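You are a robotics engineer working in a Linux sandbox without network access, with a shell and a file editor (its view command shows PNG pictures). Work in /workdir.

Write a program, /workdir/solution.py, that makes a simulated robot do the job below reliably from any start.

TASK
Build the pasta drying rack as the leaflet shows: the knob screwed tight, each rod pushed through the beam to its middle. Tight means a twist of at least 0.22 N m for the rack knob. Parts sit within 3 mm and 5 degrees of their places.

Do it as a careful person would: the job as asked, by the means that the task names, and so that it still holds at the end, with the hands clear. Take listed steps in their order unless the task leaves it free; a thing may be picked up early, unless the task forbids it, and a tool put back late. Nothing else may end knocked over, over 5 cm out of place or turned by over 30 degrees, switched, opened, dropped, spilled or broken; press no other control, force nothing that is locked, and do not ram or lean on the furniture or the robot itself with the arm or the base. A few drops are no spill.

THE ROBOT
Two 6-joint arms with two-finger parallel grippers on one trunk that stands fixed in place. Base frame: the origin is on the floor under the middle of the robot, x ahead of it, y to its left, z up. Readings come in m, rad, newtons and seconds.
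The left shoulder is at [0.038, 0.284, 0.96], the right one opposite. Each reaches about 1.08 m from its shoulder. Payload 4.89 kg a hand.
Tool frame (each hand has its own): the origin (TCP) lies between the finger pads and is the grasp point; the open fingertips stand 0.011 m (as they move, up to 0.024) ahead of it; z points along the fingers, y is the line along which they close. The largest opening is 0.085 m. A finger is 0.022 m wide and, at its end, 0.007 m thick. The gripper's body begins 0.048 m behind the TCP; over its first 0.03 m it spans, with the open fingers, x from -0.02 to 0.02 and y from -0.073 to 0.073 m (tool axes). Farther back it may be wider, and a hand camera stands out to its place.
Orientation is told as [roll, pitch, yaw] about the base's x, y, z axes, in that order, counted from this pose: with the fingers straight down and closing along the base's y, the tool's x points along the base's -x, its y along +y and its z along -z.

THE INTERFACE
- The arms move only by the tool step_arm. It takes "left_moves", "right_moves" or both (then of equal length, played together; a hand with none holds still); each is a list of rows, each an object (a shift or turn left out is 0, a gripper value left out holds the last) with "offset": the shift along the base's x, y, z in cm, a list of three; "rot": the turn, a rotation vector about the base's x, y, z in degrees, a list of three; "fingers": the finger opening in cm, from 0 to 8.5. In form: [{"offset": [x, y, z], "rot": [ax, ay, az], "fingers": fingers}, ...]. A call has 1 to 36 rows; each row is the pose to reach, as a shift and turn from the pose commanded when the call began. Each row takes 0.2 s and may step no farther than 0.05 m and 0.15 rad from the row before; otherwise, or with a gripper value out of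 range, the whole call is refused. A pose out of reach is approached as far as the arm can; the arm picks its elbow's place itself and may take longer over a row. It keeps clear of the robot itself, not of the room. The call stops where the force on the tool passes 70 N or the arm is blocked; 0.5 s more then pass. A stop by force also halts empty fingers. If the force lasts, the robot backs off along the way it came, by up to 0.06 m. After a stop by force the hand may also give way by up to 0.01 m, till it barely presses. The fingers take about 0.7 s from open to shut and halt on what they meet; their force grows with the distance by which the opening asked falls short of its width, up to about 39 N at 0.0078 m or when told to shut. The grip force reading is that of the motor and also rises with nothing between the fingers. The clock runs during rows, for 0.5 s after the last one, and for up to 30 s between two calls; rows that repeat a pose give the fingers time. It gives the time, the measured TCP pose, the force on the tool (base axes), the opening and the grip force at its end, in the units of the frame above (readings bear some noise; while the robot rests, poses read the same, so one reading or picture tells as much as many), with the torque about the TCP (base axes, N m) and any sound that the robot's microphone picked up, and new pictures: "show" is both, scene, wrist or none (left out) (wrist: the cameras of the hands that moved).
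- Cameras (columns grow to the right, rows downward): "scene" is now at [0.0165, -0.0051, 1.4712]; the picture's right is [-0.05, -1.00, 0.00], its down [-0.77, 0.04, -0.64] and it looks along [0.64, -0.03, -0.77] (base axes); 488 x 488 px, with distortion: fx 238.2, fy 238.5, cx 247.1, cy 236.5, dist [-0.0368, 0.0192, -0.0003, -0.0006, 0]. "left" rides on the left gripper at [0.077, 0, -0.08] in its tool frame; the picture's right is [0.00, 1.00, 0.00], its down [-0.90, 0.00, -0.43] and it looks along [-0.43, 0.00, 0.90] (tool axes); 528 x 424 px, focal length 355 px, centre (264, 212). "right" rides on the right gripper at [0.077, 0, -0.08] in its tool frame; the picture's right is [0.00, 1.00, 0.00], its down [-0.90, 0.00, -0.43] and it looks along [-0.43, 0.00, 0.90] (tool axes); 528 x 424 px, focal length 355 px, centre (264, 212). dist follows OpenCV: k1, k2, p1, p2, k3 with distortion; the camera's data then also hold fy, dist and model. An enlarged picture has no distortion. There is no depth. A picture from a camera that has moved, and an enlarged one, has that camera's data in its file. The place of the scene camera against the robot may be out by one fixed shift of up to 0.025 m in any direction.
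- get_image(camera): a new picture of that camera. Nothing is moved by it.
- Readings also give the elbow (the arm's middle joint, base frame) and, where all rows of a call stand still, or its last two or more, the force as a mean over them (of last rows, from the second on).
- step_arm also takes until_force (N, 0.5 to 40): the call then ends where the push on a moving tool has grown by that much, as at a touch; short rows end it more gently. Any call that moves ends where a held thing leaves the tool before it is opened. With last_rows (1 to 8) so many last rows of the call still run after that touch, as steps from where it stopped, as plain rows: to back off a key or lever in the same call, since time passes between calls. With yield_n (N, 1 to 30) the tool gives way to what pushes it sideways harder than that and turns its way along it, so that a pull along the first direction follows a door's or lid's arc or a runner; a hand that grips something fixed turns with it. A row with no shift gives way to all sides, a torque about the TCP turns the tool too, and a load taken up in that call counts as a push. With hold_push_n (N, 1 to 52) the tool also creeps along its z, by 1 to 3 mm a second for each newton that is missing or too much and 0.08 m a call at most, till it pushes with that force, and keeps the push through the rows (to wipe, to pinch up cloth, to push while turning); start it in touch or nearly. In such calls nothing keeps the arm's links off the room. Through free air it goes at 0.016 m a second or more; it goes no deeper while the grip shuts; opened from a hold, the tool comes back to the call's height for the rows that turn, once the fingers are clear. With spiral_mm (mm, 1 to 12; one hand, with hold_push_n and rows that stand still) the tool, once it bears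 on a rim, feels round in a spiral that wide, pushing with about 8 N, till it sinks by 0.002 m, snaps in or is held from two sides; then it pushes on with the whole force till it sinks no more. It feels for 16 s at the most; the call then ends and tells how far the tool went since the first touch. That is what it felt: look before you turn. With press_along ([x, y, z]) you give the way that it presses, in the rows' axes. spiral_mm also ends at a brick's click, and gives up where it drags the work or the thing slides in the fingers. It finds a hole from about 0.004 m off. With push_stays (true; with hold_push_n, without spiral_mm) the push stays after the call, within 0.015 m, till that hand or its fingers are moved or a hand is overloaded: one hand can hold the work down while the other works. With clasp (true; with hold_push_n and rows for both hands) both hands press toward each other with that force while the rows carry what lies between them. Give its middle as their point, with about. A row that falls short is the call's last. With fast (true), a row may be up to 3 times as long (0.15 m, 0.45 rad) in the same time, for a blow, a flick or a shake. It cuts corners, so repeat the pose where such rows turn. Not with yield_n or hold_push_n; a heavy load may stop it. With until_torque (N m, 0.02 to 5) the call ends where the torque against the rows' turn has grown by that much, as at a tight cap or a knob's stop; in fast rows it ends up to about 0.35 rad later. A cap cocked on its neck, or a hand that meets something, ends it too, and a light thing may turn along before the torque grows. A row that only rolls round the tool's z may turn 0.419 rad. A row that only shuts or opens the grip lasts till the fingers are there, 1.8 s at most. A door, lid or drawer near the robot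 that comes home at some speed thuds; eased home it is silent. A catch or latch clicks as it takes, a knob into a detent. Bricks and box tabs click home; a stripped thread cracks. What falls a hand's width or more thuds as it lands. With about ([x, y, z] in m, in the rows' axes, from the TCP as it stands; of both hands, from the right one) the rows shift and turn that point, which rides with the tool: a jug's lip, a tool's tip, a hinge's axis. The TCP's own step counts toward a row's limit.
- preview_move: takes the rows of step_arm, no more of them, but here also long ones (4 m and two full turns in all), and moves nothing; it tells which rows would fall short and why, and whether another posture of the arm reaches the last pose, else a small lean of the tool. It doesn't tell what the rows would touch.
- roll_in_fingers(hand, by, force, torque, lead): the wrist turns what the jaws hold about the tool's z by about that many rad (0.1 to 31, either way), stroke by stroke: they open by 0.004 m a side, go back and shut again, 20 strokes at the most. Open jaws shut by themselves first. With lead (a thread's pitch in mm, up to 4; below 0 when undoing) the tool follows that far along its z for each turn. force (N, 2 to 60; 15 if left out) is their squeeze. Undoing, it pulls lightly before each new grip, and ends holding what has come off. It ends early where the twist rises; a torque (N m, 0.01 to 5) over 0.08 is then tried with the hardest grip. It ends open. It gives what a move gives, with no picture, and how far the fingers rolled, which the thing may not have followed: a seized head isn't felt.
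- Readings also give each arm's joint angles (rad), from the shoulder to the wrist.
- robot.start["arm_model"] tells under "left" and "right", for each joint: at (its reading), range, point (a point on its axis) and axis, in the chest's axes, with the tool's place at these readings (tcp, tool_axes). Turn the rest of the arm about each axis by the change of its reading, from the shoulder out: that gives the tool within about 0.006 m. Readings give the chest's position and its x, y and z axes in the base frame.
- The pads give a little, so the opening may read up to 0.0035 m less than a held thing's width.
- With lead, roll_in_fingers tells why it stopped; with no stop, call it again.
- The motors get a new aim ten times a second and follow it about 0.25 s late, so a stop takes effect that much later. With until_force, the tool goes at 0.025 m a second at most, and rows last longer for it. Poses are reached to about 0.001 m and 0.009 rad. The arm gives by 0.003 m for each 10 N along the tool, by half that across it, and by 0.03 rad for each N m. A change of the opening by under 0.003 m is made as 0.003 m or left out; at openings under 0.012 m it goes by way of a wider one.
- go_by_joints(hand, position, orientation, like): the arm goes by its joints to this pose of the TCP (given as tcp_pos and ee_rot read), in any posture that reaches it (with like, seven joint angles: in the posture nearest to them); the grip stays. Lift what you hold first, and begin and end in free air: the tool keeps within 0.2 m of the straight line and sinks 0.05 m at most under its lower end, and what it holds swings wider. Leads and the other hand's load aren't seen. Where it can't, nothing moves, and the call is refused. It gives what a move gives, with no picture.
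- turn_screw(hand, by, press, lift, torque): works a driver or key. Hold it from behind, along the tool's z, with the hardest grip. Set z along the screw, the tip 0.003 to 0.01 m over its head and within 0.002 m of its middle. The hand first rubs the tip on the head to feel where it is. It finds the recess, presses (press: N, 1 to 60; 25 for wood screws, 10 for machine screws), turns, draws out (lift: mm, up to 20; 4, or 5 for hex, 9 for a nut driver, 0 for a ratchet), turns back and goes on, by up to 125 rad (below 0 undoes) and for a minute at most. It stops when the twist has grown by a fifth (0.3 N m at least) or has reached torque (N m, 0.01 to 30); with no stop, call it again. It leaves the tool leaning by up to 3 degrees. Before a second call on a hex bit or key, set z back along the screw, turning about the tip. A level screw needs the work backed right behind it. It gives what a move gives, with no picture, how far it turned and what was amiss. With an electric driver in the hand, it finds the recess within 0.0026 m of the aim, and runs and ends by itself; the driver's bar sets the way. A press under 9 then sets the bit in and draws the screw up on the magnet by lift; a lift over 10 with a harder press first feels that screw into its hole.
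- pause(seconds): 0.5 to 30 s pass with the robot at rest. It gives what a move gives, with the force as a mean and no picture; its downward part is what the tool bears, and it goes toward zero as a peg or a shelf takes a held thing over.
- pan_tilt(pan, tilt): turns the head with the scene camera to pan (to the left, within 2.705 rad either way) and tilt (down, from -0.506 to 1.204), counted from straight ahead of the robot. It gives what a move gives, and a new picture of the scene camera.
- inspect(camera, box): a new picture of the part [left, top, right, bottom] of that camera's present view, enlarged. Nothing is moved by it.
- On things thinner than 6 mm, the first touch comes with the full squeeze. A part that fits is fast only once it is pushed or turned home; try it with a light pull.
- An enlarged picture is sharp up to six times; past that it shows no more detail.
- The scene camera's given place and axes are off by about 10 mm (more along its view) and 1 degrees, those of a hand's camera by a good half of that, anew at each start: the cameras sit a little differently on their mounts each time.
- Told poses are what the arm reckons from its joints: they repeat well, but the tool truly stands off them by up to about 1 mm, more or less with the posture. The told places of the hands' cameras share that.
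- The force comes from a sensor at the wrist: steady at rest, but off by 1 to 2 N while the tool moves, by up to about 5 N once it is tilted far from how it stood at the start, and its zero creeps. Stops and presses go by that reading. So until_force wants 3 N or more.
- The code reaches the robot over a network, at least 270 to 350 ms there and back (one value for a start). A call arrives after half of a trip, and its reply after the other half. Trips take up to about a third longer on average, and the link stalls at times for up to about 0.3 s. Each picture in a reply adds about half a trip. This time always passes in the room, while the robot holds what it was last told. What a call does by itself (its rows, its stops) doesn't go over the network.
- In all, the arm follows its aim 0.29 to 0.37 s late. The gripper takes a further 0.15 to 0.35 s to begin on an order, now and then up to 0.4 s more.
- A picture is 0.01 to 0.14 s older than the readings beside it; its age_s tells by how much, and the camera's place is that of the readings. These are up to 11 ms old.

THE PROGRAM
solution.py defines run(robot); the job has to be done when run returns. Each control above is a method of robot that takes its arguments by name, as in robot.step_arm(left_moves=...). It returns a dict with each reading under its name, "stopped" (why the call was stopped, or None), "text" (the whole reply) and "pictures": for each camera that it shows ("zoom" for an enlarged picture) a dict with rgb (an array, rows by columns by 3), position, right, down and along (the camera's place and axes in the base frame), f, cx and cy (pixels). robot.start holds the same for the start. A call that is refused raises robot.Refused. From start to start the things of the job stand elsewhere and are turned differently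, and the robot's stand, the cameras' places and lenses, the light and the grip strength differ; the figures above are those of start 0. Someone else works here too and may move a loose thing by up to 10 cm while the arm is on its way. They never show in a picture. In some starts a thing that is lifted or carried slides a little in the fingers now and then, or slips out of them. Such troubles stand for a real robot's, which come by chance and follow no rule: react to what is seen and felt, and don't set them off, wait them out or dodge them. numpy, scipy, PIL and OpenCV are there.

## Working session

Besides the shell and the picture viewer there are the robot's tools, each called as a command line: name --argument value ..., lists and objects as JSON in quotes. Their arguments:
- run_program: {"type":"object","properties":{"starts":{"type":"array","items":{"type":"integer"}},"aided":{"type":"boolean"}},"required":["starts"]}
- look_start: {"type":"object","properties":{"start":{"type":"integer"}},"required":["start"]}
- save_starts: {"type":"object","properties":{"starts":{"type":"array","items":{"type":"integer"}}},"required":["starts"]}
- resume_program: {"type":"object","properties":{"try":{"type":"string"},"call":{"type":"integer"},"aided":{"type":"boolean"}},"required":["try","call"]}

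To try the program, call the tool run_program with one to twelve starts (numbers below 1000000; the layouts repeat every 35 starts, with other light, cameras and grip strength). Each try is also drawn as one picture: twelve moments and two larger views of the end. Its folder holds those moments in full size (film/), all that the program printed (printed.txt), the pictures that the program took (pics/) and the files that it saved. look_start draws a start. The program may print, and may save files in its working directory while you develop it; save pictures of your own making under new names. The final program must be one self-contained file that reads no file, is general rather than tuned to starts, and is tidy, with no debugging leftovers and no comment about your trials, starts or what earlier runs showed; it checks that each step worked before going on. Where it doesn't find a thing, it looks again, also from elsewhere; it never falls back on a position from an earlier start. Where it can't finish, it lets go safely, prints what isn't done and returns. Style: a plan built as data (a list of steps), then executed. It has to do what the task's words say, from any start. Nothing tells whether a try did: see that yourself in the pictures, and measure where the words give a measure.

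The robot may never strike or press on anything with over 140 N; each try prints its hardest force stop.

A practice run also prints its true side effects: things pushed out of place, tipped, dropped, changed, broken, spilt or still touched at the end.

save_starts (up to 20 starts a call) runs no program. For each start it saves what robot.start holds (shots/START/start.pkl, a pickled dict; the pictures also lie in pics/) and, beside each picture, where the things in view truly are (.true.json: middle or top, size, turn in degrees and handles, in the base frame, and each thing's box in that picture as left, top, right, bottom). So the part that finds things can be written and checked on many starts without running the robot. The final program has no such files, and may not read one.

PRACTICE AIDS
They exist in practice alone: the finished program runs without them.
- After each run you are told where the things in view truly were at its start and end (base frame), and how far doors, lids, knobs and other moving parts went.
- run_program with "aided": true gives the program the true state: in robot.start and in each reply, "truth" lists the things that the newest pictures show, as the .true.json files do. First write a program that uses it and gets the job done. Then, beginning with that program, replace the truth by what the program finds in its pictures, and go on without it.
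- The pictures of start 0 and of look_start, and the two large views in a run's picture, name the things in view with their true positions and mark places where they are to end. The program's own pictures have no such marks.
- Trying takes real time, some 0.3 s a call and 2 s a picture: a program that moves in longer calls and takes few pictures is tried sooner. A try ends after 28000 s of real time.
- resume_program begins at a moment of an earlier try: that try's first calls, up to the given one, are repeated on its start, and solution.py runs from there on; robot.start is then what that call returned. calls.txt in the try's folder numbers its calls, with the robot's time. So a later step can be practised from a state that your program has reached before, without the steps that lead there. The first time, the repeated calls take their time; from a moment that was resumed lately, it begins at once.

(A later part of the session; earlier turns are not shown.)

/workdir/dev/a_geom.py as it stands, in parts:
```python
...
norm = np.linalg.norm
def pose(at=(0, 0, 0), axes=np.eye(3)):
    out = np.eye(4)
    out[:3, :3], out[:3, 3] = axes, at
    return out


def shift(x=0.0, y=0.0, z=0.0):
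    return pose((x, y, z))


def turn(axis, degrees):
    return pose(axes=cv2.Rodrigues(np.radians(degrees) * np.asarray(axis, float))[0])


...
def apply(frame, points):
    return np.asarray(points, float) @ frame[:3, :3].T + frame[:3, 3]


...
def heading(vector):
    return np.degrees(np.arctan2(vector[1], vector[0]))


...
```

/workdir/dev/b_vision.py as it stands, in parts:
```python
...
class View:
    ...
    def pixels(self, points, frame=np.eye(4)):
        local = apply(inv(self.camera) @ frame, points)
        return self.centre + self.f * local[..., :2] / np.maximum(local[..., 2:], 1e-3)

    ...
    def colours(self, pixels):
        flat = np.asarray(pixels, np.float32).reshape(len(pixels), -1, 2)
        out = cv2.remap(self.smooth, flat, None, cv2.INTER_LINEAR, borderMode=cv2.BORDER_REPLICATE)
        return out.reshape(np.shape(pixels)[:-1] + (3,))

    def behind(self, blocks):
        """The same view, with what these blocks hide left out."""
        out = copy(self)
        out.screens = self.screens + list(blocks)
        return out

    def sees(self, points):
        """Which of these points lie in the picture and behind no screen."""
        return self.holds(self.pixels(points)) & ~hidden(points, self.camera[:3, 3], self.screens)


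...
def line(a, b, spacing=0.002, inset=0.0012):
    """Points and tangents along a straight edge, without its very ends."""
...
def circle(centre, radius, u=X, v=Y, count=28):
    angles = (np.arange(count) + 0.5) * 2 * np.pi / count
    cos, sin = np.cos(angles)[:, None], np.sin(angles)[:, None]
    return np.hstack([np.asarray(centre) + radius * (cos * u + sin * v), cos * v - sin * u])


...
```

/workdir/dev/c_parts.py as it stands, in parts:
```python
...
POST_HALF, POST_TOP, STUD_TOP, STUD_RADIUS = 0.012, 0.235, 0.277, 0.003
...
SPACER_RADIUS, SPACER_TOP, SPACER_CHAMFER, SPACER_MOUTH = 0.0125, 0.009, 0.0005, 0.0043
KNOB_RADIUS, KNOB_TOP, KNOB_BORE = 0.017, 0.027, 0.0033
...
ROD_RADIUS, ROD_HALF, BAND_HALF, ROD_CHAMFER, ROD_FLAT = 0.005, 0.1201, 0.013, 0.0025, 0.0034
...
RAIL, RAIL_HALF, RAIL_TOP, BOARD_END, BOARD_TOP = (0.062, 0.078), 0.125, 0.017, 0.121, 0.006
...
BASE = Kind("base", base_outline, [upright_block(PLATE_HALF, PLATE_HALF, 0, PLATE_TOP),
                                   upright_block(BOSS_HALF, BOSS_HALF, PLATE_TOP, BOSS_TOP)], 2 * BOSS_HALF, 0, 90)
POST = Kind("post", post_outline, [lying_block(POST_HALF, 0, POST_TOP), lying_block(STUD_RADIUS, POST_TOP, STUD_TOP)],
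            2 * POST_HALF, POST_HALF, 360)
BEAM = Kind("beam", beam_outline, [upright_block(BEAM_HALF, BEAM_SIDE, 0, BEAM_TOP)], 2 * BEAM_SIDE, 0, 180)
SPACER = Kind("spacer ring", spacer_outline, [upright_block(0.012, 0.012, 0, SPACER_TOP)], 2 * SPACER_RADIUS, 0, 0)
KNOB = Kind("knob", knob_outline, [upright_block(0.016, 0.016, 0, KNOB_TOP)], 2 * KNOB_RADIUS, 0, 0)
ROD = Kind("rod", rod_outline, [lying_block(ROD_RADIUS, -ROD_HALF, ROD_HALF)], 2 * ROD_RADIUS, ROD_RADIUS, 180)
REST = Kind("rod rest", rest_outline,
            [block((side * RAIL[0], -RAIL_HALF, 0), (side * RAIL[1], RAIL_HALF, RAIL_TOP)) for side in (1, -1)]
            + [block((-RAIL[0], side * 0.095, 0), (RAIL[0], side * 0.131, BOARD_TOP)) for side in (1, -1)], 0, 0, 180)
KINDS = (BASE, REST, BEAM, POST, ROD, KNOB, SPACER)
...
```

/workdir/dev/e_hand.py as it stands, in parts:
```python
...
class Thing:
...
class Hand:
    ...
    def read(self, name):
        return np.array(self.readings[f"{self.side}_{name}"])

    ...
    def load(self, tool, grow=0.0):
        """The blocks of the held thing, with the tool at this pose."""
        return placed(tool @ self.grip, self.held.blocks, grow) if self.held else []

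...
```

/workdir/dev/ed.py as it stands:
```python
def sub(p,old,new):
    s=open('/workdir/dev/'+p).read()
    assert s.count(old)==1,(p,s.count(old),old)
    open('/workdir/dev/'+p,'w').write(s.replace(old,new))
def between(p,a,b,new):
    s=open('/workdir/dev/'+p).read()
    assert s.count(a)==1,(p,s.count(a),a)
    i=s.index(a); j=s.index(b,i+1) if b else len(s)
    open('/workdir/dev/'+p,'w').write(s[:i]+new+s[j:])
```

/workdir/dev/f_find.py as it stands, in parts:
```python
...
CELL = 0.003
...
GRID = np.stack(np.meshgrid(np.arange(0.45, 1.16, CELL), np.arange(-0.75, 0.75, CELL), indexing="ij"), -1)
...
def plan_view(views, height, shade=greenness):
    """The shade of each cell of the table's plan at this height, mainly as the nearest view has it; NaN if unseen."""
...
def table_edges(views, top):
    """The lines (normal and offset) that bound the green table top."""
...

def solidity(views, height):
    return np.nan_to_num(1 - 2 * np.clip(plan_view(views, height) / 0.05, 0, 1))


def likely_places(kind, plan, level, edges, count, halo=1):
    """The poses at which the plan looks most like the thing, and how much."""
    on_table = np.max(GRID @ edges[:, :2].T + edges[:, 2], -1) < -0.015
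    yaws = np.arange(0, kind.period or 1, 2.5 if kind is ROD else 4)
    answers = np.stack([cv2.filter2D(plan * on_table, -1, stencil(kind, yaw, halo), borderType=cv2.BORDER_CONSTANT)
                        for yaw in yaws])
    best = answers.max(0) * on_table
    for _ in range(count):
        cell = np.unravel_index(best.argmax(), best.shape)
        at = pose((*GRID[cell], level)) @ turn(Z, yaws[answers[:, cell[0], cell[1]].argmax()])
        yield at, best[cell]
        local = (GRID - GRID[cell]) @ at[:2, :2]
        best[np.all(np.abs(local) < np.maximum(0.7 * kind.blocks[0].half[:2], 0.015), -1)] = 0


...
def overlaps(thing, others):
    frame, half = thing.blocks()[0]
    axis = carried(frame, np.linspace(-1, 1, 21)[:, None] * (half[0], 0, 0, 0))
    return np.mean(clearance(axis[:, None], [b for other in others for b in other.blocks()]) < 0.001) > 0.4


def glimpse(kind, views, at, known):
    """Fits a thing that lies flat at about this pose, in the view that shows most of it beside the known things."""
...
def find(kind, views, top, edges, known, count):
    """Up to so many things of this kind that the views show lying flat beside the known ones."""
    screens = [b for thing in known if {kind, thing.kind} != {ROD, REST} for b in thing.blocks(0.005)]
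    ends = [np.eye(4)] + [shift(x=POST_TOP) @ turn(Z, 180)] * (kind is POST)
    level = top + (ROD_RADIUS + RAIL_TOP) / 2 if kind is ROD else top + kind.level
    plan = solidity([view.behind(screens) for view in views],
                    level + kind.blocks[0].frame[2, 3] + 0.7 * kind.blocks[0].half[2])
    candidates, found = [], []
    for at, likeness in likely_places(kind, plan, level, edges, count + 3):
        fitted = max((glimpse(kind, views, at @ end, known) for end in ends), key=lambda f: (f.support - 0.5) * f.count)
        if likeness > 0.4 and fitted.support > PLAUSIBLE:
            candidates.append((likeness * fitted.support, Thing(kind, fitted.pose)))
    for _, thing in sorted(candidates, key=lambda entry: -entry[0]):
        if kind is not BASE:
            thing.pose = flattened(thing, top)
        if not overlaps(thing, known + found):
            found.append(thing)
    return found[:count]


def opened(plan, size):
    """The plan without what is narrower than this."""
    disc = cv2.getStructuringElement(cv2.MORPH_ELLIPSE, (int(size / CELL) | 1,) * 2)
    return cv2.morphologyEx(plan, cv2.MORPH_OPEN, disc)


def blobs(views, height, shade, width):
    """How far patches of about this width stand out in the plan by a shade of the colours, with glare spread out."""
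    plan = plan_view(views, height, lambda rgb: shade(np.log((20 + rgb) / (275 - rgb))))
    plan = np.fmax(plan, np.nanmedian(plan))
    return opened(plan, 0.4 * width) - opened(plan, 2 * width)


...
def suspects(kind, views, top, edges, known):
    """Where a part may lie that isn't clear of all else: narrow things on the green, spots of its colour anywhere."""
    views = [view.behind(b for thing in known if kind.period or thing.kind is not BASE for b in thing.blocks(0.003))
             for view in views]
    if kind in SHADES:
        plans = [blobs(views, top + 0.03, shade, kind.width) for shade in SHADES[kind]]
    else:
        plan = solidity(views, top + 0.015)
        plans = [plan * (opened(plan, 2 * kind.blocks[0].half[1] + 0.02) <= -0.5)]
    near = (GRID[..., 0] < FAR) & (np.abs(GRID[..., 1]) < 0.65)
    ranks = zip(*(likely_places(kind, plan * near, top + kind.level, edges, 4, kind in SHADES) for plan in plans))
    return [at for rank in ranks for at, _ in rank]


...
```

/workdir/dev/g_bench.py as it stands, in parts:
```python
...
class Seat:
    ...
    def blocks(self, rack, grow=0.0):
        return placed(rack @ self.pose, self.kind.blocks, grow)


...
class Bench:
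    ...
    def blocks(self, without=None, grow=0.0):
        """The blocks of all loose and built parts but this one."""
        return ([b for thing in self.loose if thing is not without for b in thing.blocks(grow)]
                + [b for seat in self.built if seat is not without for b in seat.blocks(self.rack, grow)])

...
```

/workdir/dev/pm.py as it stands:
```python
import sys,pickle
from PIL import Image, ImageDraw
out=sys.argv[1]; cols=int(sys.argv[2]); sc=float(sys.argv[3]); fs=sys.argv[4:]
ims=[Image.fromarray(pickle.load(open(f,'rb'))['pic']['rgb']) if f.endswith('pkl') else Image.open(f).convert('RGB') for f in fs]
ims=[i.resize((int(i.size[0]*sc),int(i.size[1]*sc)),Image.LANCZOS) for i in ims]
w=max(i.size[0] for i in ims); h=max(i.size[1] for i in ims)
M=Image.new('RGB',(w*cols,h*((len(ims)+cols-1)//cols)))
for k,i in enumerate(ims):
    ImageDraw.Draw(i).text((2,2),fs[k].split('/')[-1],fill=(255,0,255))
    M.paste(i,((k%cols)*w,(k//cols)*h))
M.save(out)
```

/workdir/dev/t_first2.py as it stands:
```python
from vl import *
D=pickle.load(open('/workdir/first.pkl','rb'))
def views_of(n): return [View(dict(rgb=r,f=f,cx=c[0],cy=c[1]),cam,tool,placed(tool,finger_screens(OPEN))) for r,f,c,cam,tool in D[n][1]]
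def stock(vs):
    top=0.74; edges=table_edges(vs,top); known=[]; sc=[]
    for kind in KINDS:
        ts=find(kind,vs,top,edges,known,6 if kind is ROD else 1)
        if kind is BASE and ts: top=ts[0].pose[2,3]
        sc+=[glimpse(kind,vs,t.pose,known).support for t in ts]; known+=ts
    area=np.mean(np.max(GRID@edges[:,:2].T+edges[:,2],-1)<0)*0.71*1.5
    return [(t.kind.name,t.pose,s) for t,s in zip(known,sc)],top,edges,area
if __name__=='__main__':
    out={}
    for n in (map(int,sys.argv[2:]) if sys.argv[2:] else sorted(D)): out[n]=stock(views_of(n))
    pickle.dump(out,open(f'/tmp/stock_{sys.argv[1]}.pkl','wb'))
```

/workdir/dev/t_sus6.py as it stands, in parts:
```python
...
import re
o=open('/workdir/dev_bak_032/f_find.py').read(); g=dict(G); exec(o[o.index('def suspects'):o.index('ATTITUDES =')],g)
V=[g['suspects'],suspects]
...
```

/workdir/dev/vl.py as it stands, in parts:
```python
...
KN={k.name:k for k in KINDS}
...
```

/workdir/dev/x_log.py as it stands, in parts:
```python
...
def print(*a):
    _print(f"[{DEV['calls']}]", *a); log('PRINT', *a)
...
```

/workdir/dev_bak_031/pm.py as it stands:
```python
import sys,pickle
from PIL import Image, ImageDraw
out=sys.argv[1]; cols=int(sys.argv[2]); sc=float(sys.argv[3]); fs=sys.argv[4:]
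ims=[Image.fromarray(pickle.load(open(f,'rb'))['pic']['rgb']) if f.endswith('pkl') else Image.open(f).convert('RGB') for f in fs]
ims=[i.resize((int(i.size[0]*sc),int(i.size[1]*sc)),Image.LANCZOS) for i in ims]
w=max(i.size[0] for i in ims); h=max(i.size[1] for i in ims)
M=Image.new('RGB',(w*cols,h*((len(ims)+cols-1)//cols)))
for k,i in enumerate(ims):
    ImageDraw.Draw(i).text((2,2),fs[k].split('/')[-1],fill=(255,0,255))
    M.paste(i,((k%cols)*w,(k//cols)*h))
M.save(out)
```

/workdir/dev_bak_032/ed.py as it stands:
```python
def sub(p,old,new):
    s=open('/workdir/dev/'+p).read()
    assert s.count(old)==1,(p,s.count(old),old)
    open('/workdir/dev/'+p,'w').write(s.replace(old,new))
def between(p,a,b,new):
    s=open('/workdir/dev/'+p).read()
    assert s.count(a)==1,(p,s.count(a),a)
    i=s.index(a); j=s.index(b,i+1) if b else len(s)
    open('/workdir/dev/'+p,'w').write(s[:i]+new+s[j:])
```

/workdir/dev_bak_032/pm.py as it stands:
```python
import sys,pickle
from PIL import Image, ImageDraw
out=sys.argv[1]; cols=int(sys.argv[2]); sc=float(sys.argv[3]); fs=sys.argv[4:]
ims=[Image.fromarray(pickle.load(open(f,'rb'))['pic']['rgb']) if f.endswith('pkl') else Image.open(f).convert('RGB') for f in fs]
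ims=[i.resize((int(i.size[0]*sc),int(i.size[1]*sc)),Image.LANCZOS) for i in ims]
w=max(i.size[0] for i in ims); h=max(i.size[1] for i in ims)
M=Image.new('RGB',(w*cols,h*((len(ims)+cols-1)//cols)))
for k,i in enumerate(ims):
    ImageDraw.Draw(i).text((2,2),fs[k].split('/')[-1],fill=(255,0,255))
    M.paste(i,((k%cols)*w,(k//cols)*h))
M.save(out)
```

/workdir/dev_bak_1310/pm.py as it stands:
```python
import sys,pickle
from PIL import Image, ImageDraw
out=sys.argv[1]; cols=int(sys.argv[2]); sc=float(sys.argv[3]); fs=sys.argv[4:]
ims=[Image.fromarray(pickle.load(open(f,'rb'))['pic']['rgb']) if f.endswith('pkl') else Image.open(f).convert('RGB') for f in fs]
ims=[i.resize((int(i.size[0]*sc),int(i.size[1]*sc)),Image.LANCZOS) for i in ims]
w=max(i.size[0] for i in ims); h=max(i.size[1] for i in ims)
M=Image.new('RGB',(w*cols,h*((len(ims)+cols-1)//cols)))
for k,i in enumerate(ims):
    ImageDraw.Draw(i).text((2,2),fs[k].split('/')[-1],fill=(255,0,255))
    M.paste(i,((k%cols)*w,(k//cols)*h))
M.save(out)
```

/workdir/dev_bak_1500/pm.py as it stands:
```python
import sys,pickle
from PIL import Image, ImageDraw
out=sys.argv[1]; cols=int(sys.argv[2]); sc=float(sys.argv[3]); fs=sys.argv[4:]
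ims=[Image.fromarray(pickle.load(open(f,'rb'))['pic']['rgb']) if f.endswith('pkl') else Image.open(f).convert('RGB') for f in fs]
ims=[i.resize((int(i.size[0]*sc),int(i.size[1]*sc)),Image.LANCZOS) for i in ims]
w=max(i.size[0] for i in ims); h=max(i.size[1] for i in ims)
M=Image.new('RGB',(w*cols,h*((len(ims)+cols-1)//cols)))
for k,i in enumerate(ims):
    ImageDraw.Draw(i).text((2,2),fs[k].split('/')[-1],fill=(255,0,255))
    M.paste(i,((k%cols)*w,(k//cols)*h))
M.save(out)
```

View /workdir/pics/m.png

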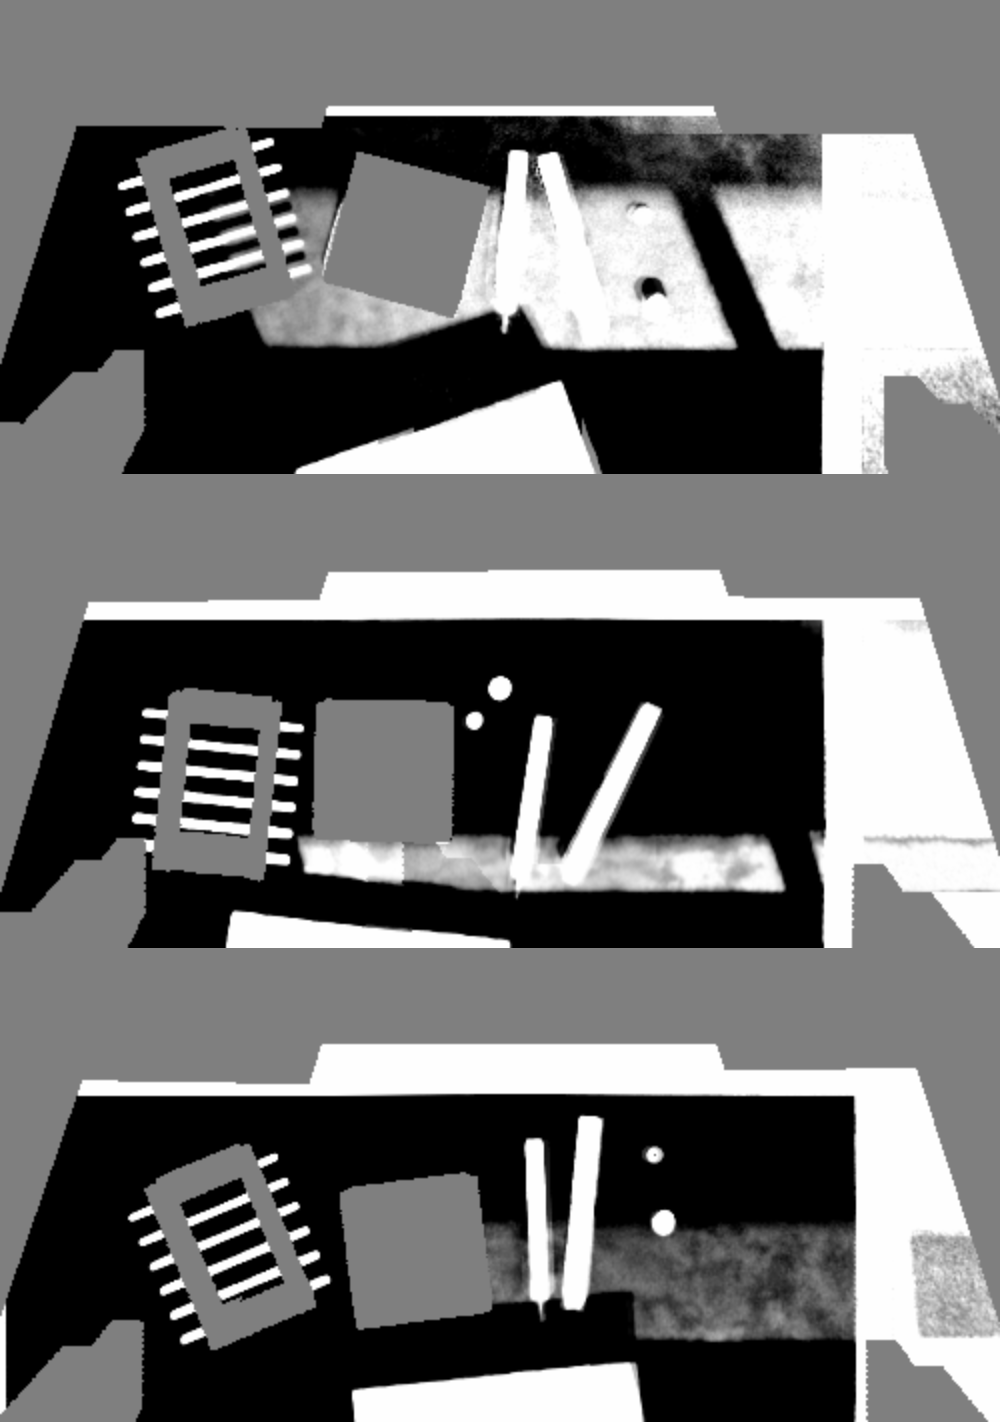

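```bash
cd /workdir/dev; export OMP_NUM_THREADS=1 OPENBLAS_NUM_THREADS=1; cat > t_col.py <<'E'
from t_first2 import *
B=pickle.load(open('/tmp/stock_new.pkl','rb'))
def T(k,x,y,h,z=0): return (k,shift(x,y,0.739+z)@turn(Z,h),1)
B[214]=([T('base',.8,-.141,75),T('rod rest',.788,-.428,107),T('beam',.816,.106,15),T('post',.815-.14*np.cos(np.radians(-5)),.015-.14*np.sin(np.radians(-5)),-5,.012),T('knob',.911,.231,0),T('spacer ring',.775,.209,0)]+[T('rod',.696+.0384*k,-.457+.0114*k,107,.017) for k in range(6)],0.739,None,0)
for n in (209,211):
    L,top,e,a=stock(views_of(n)); B[n]=([t if t[1][0,3]<1.1 else T('rod',1.02,-.438,84,.014) for t in L],top,e,a)
B[107][0].append(T('beam',.855,.123,heading(glimpse(BEAM,views_of(107),shift(.855,.123,.737),[]).pose[:,0]),-.002))
pickle.dump(B,open('/workdir/first_truth.pkl','wb'))
lg=lambda c: np.log((20+c)/(275-c))
pts={'table':[],'wood':[],'ring':[],'knob':[]}
for n in B:
    L,top,_,_=B[n]; things=[Thing(KN[k],p) for k,p,s in L]; blocks=[b for t in things for b in t.blocks(0.008)]
    P=np.stack(np.meshgrid(np.arange(.72,1.0,.012),np.arange(-.5,.5,.012),[top]),-1).reshape(-1,3)
    for v in views_of(n):
        Q=P[v.behind(blocks).sees(P)]; pts['table'].append((n,v.colours(v.pixels(Q))))
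        for t in things:
            if t.kind in(BEAM,POST): Q=apply(t.blocks()[0].frame,np.array([(x,0,t.kind.blocks[0].half[2]) for x in np.r_[-.1:-.02:.01,.02:.1:.01]])); key='wood'
            elif t.kind is SPACER: Q=apply(t.pose,circle(SPACER_TOP*Z,0.007,count=8)[:,:3]); key='ring'
            elif t.kind is KNOB: Q=apply(t.pose,circle(KNOB_TOP*Z,0.006,count=8)[:,:3]); key='knob'
            else: continue
            Q=Q[v.sees(Q)]
            if len(Q): pts[key].append((n,v.colours(v.pixels(Q))))
img=np.full((800,1500,3),255,np.uint8); rng=np.random.default_rng(0)
for key,col in (('table',(0,160,0)),('wood',(0,140,255)),('knob',(0,0,120)),('ring',(255,0,0))):
    for n,c in pts[key]:
        if key=='table': c=np.vstack([c[rng.random(len(c))<0.03],c[(c[:,1]>215)&(rng.random(len(c))<0.2)]])
        l=lg(c)
        for q,m in zip(c,l):
            cv2.circle(img,(int(q[1]*2.8),int(400-(m[1]-m[0])*300)),1,col,-1); cv2.circle(img,(750+int(q[1]*2.8),int(400-(m[1]-m[2])*250)),1,col,-1)
cv2.line(img,(0,400),(1500,400),(0,0,0))
for y in (0.3,-0.3): cv2.line(img,(0,int(400-y*300)),(730,int(400-y*300)),(150,150,150))
cv2.imwrite('/workdir/pics/m.png',img)
for n in (214,209,211,132,71,50,45):
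    for key in pts:
        for m,c in pts[key]:
            if m==n and (c[:,1]>215).sum()>3: print(n,key,np.median(c[c[:,1]>215],0).round(),end=' | ')
    print()
E
python t_col.py; R=../runs/034_start214/pics; python pm.py /workdir/pics/m2.png 4 0.72 $(for n in 168_left 175_right 179_left 181_left 186_right 189_right 192_zoom 195_right 205_left 210_left 212_left 219_left 233_left 245_left 248_left 251_left 256_left 258_left 264_left 279_left 284_right 287_right 290_zoom 304_left; do echo $R/$n.png; done)
```

```text
214 table [223. 232. 215.] | 214 table [232. 234. 201.] | 214 table [231. 231. 199.] | 214 wood [244. 241. 232.] | 214 wood [254. 243. 203.] | 214 wood [254. 242. 201.] | 214 wood [254. 250. 221.] | 214 wood [254. 245. 210.] | 214 ring [254. 254. 247.] | 214 ring [254. 254. 252.] | 214 knob [254. 229. 210.] | 

211 table [215. 230. 208.] | 211 table [216. 232. 213.] | 211 table [216. 231. 214.] | 211 wood [249. 238. 207.] | 211 wood [251. 242. 216.] | 211 wood [245. 241. 225.] | 211 wood [245. 241. 228.] | 211 ring [234. 230. 226.] | 211 ring [237. 234. 231.] | 
132 table [219. 230. 218.] | 132 table [219. 255. 254.] | 132 table [225. 255. 254.] | 132 wood [245. 255. 255.] | 132 wood [243. 255. 255.] | 132 wood [250. 255. 243.] | 132 wood [245. 249. 230.] | 132 ring [248. 255. 255.] | 132 ring [254. 255. 255.] | 
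71 table [254. 255. 236.] | 71 table [219. 238. 223.] | 71 table [209. 227. 212.] | 71 wood [255. 255. 246.] | 71 wood [252. 250. 231.] | 71 wood [254. 254. 238.] | 71 wood [236. 236. 223.] | 71 wood [237. 238. 229.] | 71 ring [248. 253. 254.] | 71 ring [235. 240. 242.] | 
50 table [232. 243. 226.] | 50 table [210. 221. 195.] | 50 table [217. 229. 200.] | 50 wood [238. 228. 197.] | 50 wood [233. 225. 196.] | 50 wood [255. 254. 228.] | 50 wood [254. 251. 227.] | 50 ring [218. 218. 215.] | 50 ring [243. 242. 239.] | 
45 table [214. 225. 205.] | 45 table [205. 225. 193.] | 45 table [218. 231. 206.] | 45 wood [247. 222. 164.] | 45 wood [251. 231. 183.] | 45 wood [242. 219. 169.] | 45 ring [254. 254. 253.] | 45 ring [251. 251. 249.] | 
```

View /workdir/pics/m.png

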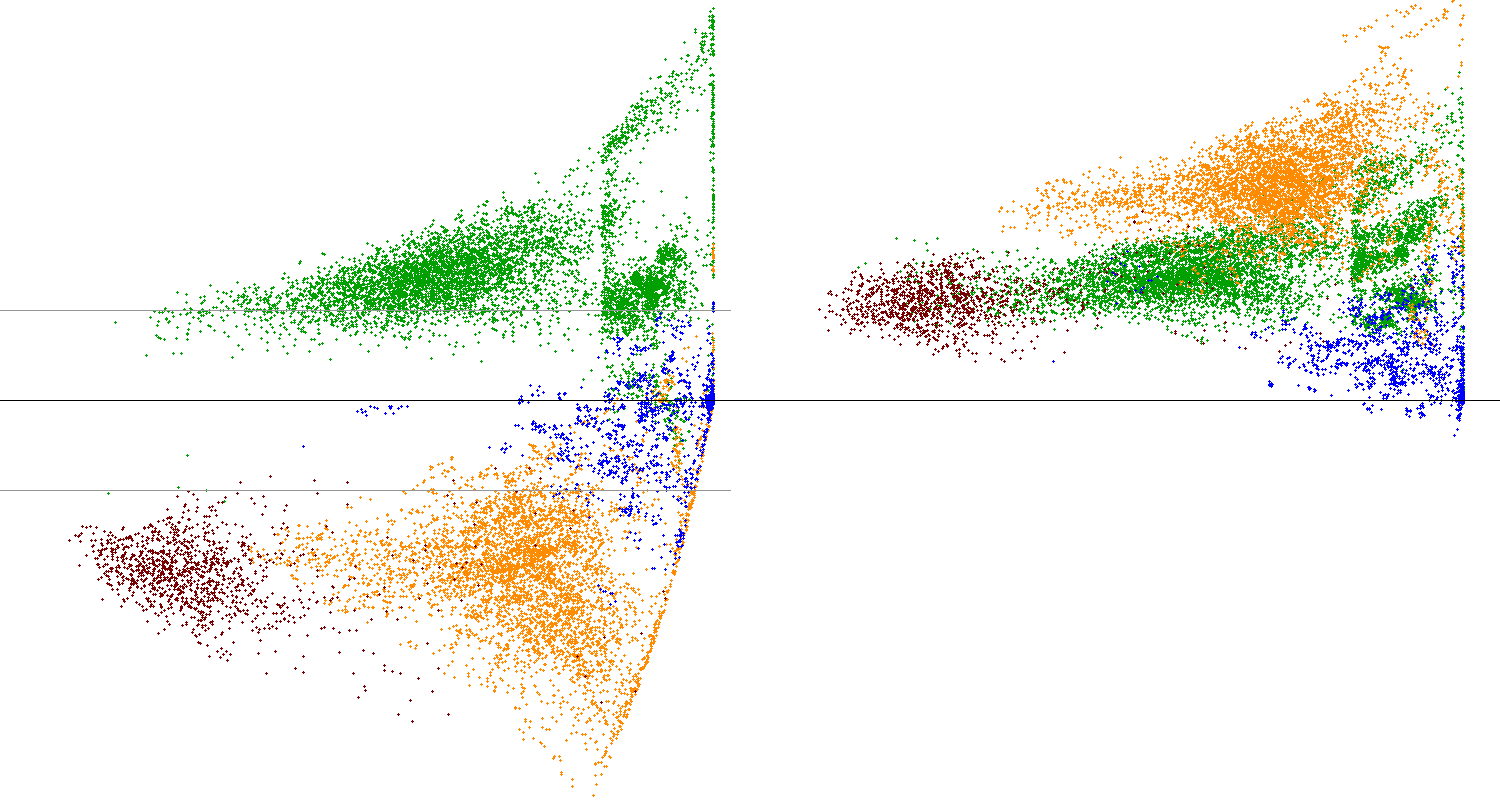

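View /workdir/pics/m2.png

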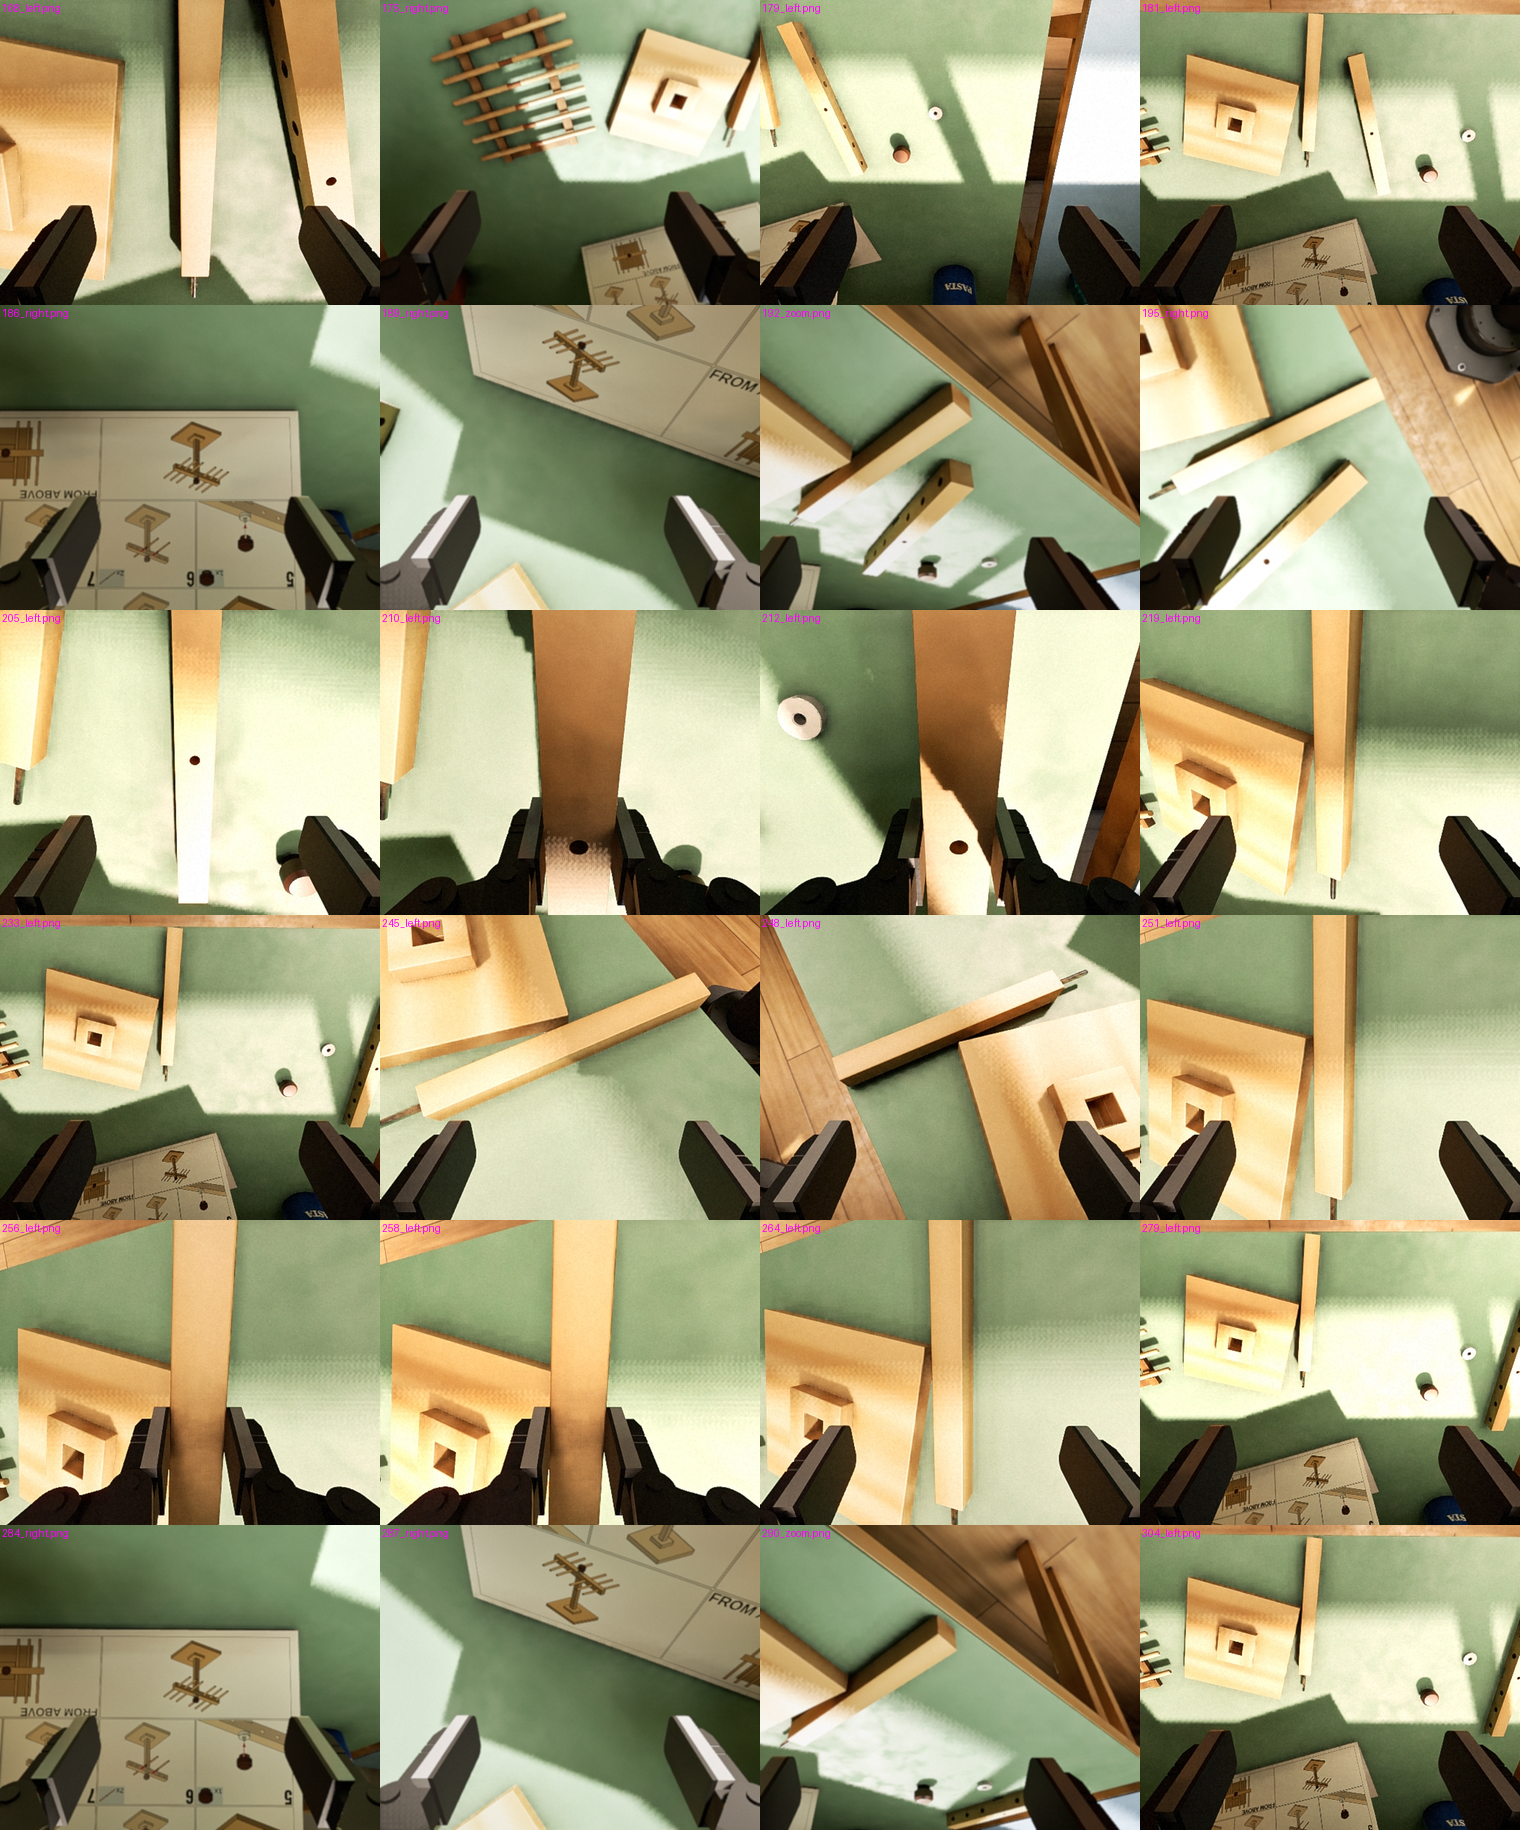

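```bash
cd /workdir/dev; export OMP_NUM_THREADS=1 OPENBLAS_NUM_THREADS=1; mkdir -p ../dev_bak_034; cp *.py *.sh ../dev_bak_034/; cat > /tmp/e6.py <<'E'
import sys; sys.path.insert(0,'/workdir/dev')
from ed import *
between('f_find.py','def solidity(','def likely_places','''def spread_out(rgb):
    """Colours on a scale on which glare doesn't squeeze their differences."""
    return np.log((20 + rgb) / (275 - rgb))


def opened(plan, size):
    """The plan without what is narrower than this."""
    disc = cv2.getStructuringElement(cv2.MORPH_ELLIPSE, (int(size / CELL) | 1,) * 2)
    return cv2.morphologyEx(plan, cv2.MORPH_OPEN, disc)


def within(edges, margin):
    return np.max(GRID @ edges[:, :2].T + edges[:, 2], -1) < -margin


def solidity(kind, views, height, edges):
    """1 for the cells that look like a thing, -1 for bare table. Narrow things are told against the table beside them."""
    if kind in (BASE, REST):
        return np.nan_to_num(1 - 2 * np.clip(plan_view(views, height) / 0.05, 0, 1))
    tint = np.float32((1.7, -3.4, 1.7) if kind is SPACER else (2.2, -2.2, 0))
    plan = plan_view(views, height, lambda rgb: spread_out(rgb) @ tint)
    seen = np.isfinite(plan) & within(edges, 0)
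    plan[~seen] = np.median(plan[seen])
    return seen * np.clip(2 * (plan - opened(plan, 0.09)) - 1.3, -1, 1).astype(np.float32)


''')
sub('f_find.py','''    on_table = np.max(GRID @ edges[:, :2].T + edges[:, 2], -1) < -0.015
''','''    on_table = within(edges, 0.015)
''')
sub('f_find.py','''    plan = solidity([view.behind(screens) for view in views],
                    level + kind.blocks[0].frame[2, 3] + 0.7 * kind.blocks[0].half[2])''','''    plan = solidity(kind, [view.behind(screens) for view in views],
                    level + kind.blocks[0].frame[2, 3] + 0.7 * kind.blocks[0].half[2], edges)''')
s=open('f_find.py').read()
a=s.rindex('def opened(plan'); b=s.index('def blobs(')
open('f_find.py','w').write(s[:a]+s[b:])
sub('f_find.py','''by a shade of the colours, with glare spread out."""
    plan = plan_view(views, height, lambda rgb: shade(np.log((20 + rgb) / (275 - rgb))))''','''by a shade of the colours."""
    plan = plan_view(views, height, lambda rgb: shade(spread_out(rgb)))''')
sub('f_find.py','plan = solidity(views, top + 0.015)','plan = solidity(kind, views, top + 0.015, edges)')
E
python /tmp/e6.py; cat > t_first3.py <<'E'
"""candidates of the first survey against the truth"""
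from t_first2 import *
B=pickle.load(open('/workdir/first_truth.pkl','rb')); imgs=[]
ns=list(map(int,sys.argv[1:])) or sorted(B); out={}
for n in ns:
    vs=views_of(n); L,top,_,_=B[n]; edges=table_edges(vs,0.74); line=[]; row=[]
    truth=[Thing(KN[k],p) for k,p,s in L]
    for kind in KINDS[2:]:
        known=[t for t in truth if KINDS.index(t.kind)<KINDS.index(kind)]; mine=[t for t in truth if t.kind is kind]
        screens=[b for t in known if {kind,t.kind}!={ROD,REST} for b in t.blocks(0.005)]
        ends=[np.eye(4)]+[shift(x=POST_TOP)@turn(Z,180)]*(kind is POST)
        level=top+(ROD_RADIUS+RAIL_TOP)/2 if kind is ROD else top+kind.level
        plan=solidity(kind,[v.behind(screens) for v in vs],level+kind.blocks[0].frame[2,3]+0.7*kind.blocks[0].half[2],edges)
        if kind in (BEAM,ROD,SPACER): row.append(((plan[50:]+1)*127).astype(np.uint8))
        good={}; bad=[(0,0)]
        for at,l in likely_places(kind,plan,level,edges,len(mine)+3):
            f=max((glimpse(kind,vs,at@e,known) for e in ends),key=lambda f:(f.support-0.5)*f.count)
            hit=[k for k,t in enumerate(mine) if norm((t.pose-f.pose)[:2,3])<0.012]
            if hit: good[hit[0]]=max(good.get(hit[0],(0,0)),(l,f.support),key=np.prod)
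            elif f.support>0.5 and not overlaps(Thing(kind,f.pose),known+(mine if kind is ROD else [])): bad.append((l,f.support))
        g=min(good.values(),key=np.prod) if len(good)==len(mine) else (0,0); b=max(bad,key=np.prod)
        out[n,kind.name]=(*g,*b)
        line.append('%s %.2f/%.2f|%.2f/%.2f%s'%(kind.name[:4],*g,*b,' !!' if np.prod(g)<1.3*np.prod(b) or g[0]<0.45 or g[1]<0.7 else ''))
    print(n,'  '.join(line),flush=True); imgs.append(np.hstack(row))
if sys.argv[1:]: cv2.imwrite('/workdir/pics/m.png',np.vstack(imgs))
else: pickle.dump(out,open('/tmp/first3.pkl','wb'))
E
time python t_first3.py 214 209 132 71 50 107 45 25 86
```

```text
214 beam 0.60/0.96|0.43/0.60  post 0.74/0.94|0.00/0.00  rod 0.62/0.92|0.58/0.60  knob 0.90/0.93|0.39/0.67  spac 0.78/0.91|0.00/0.00
209 beam 0.75/0.91|0.00/0.00  post 0.86/0.97|0.00/0.00  rod 0.66/0.83|0.60/0.69  knob 0.96/0.98|0.00/0.00  spac 0.94/0.86|0.00/0.00
132 beam 0.54/0.94|0.00/0.00  post 0.49/0.93|0.00/0.00  rod 0.64/0.91|0.61/0.68  knob 0.87/0.96|0.42/0.68  spac 0.75/0.85|0.00/0.00
71 beam 0.62/0.94|0.41/0.54  post 0.46/0.89|0.47/0.57  rod 0.63/0.97|0.54/0.62  knob 0.93/0.94|0.00/0.00  spac 0.91/0.96|0.41/0.60
50 beam 0.69/0.94|0.00/0.00  post 0.72/0.90|0.54/0.51  rod 0.64/0.92|0.56/0.61  knob 0.97/0.94|0.37/0.59  spac 0.88/0.94|0.42/0.70
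107 beam 0.62/0.89|0.00/0.00  post 0.64/0.93|0.00/0.00  rod 0.61/0.97|0.55/0.52  knob 0.95/0.89|0.00/0.00  spac 0.91/0.90|0.00/0.00
45 beam 0.86/0.99|0.53/0.56  post 0.87/0.98|0.60/0.53  rod 0.66/0.87|0.53/0.52  knob 0.97/0.89|0.58/0.59  spac 0.90/0.89|0.00/0.00
25 beam 0.47/0.53|0.00/0.00 !!  post 0.45/0.99|0.00/0.00  rod 0.59/0.95|0.53/0.59  knob 0.64/0.97|0.00/0.00  spac 0.64/0.98|0.00/0.00
86 beam 0.91/0.99|0.57/0.64  post 0.93/0.81|0.62/0.68  rod 0.64/0.97|0.55/0.57  knob 0.94/0.97|0.47/0.72  spac 0.84/1.00|0.00/0.00
real	0m29.288s
user	0m28.535s
sys	0m0.521s
```

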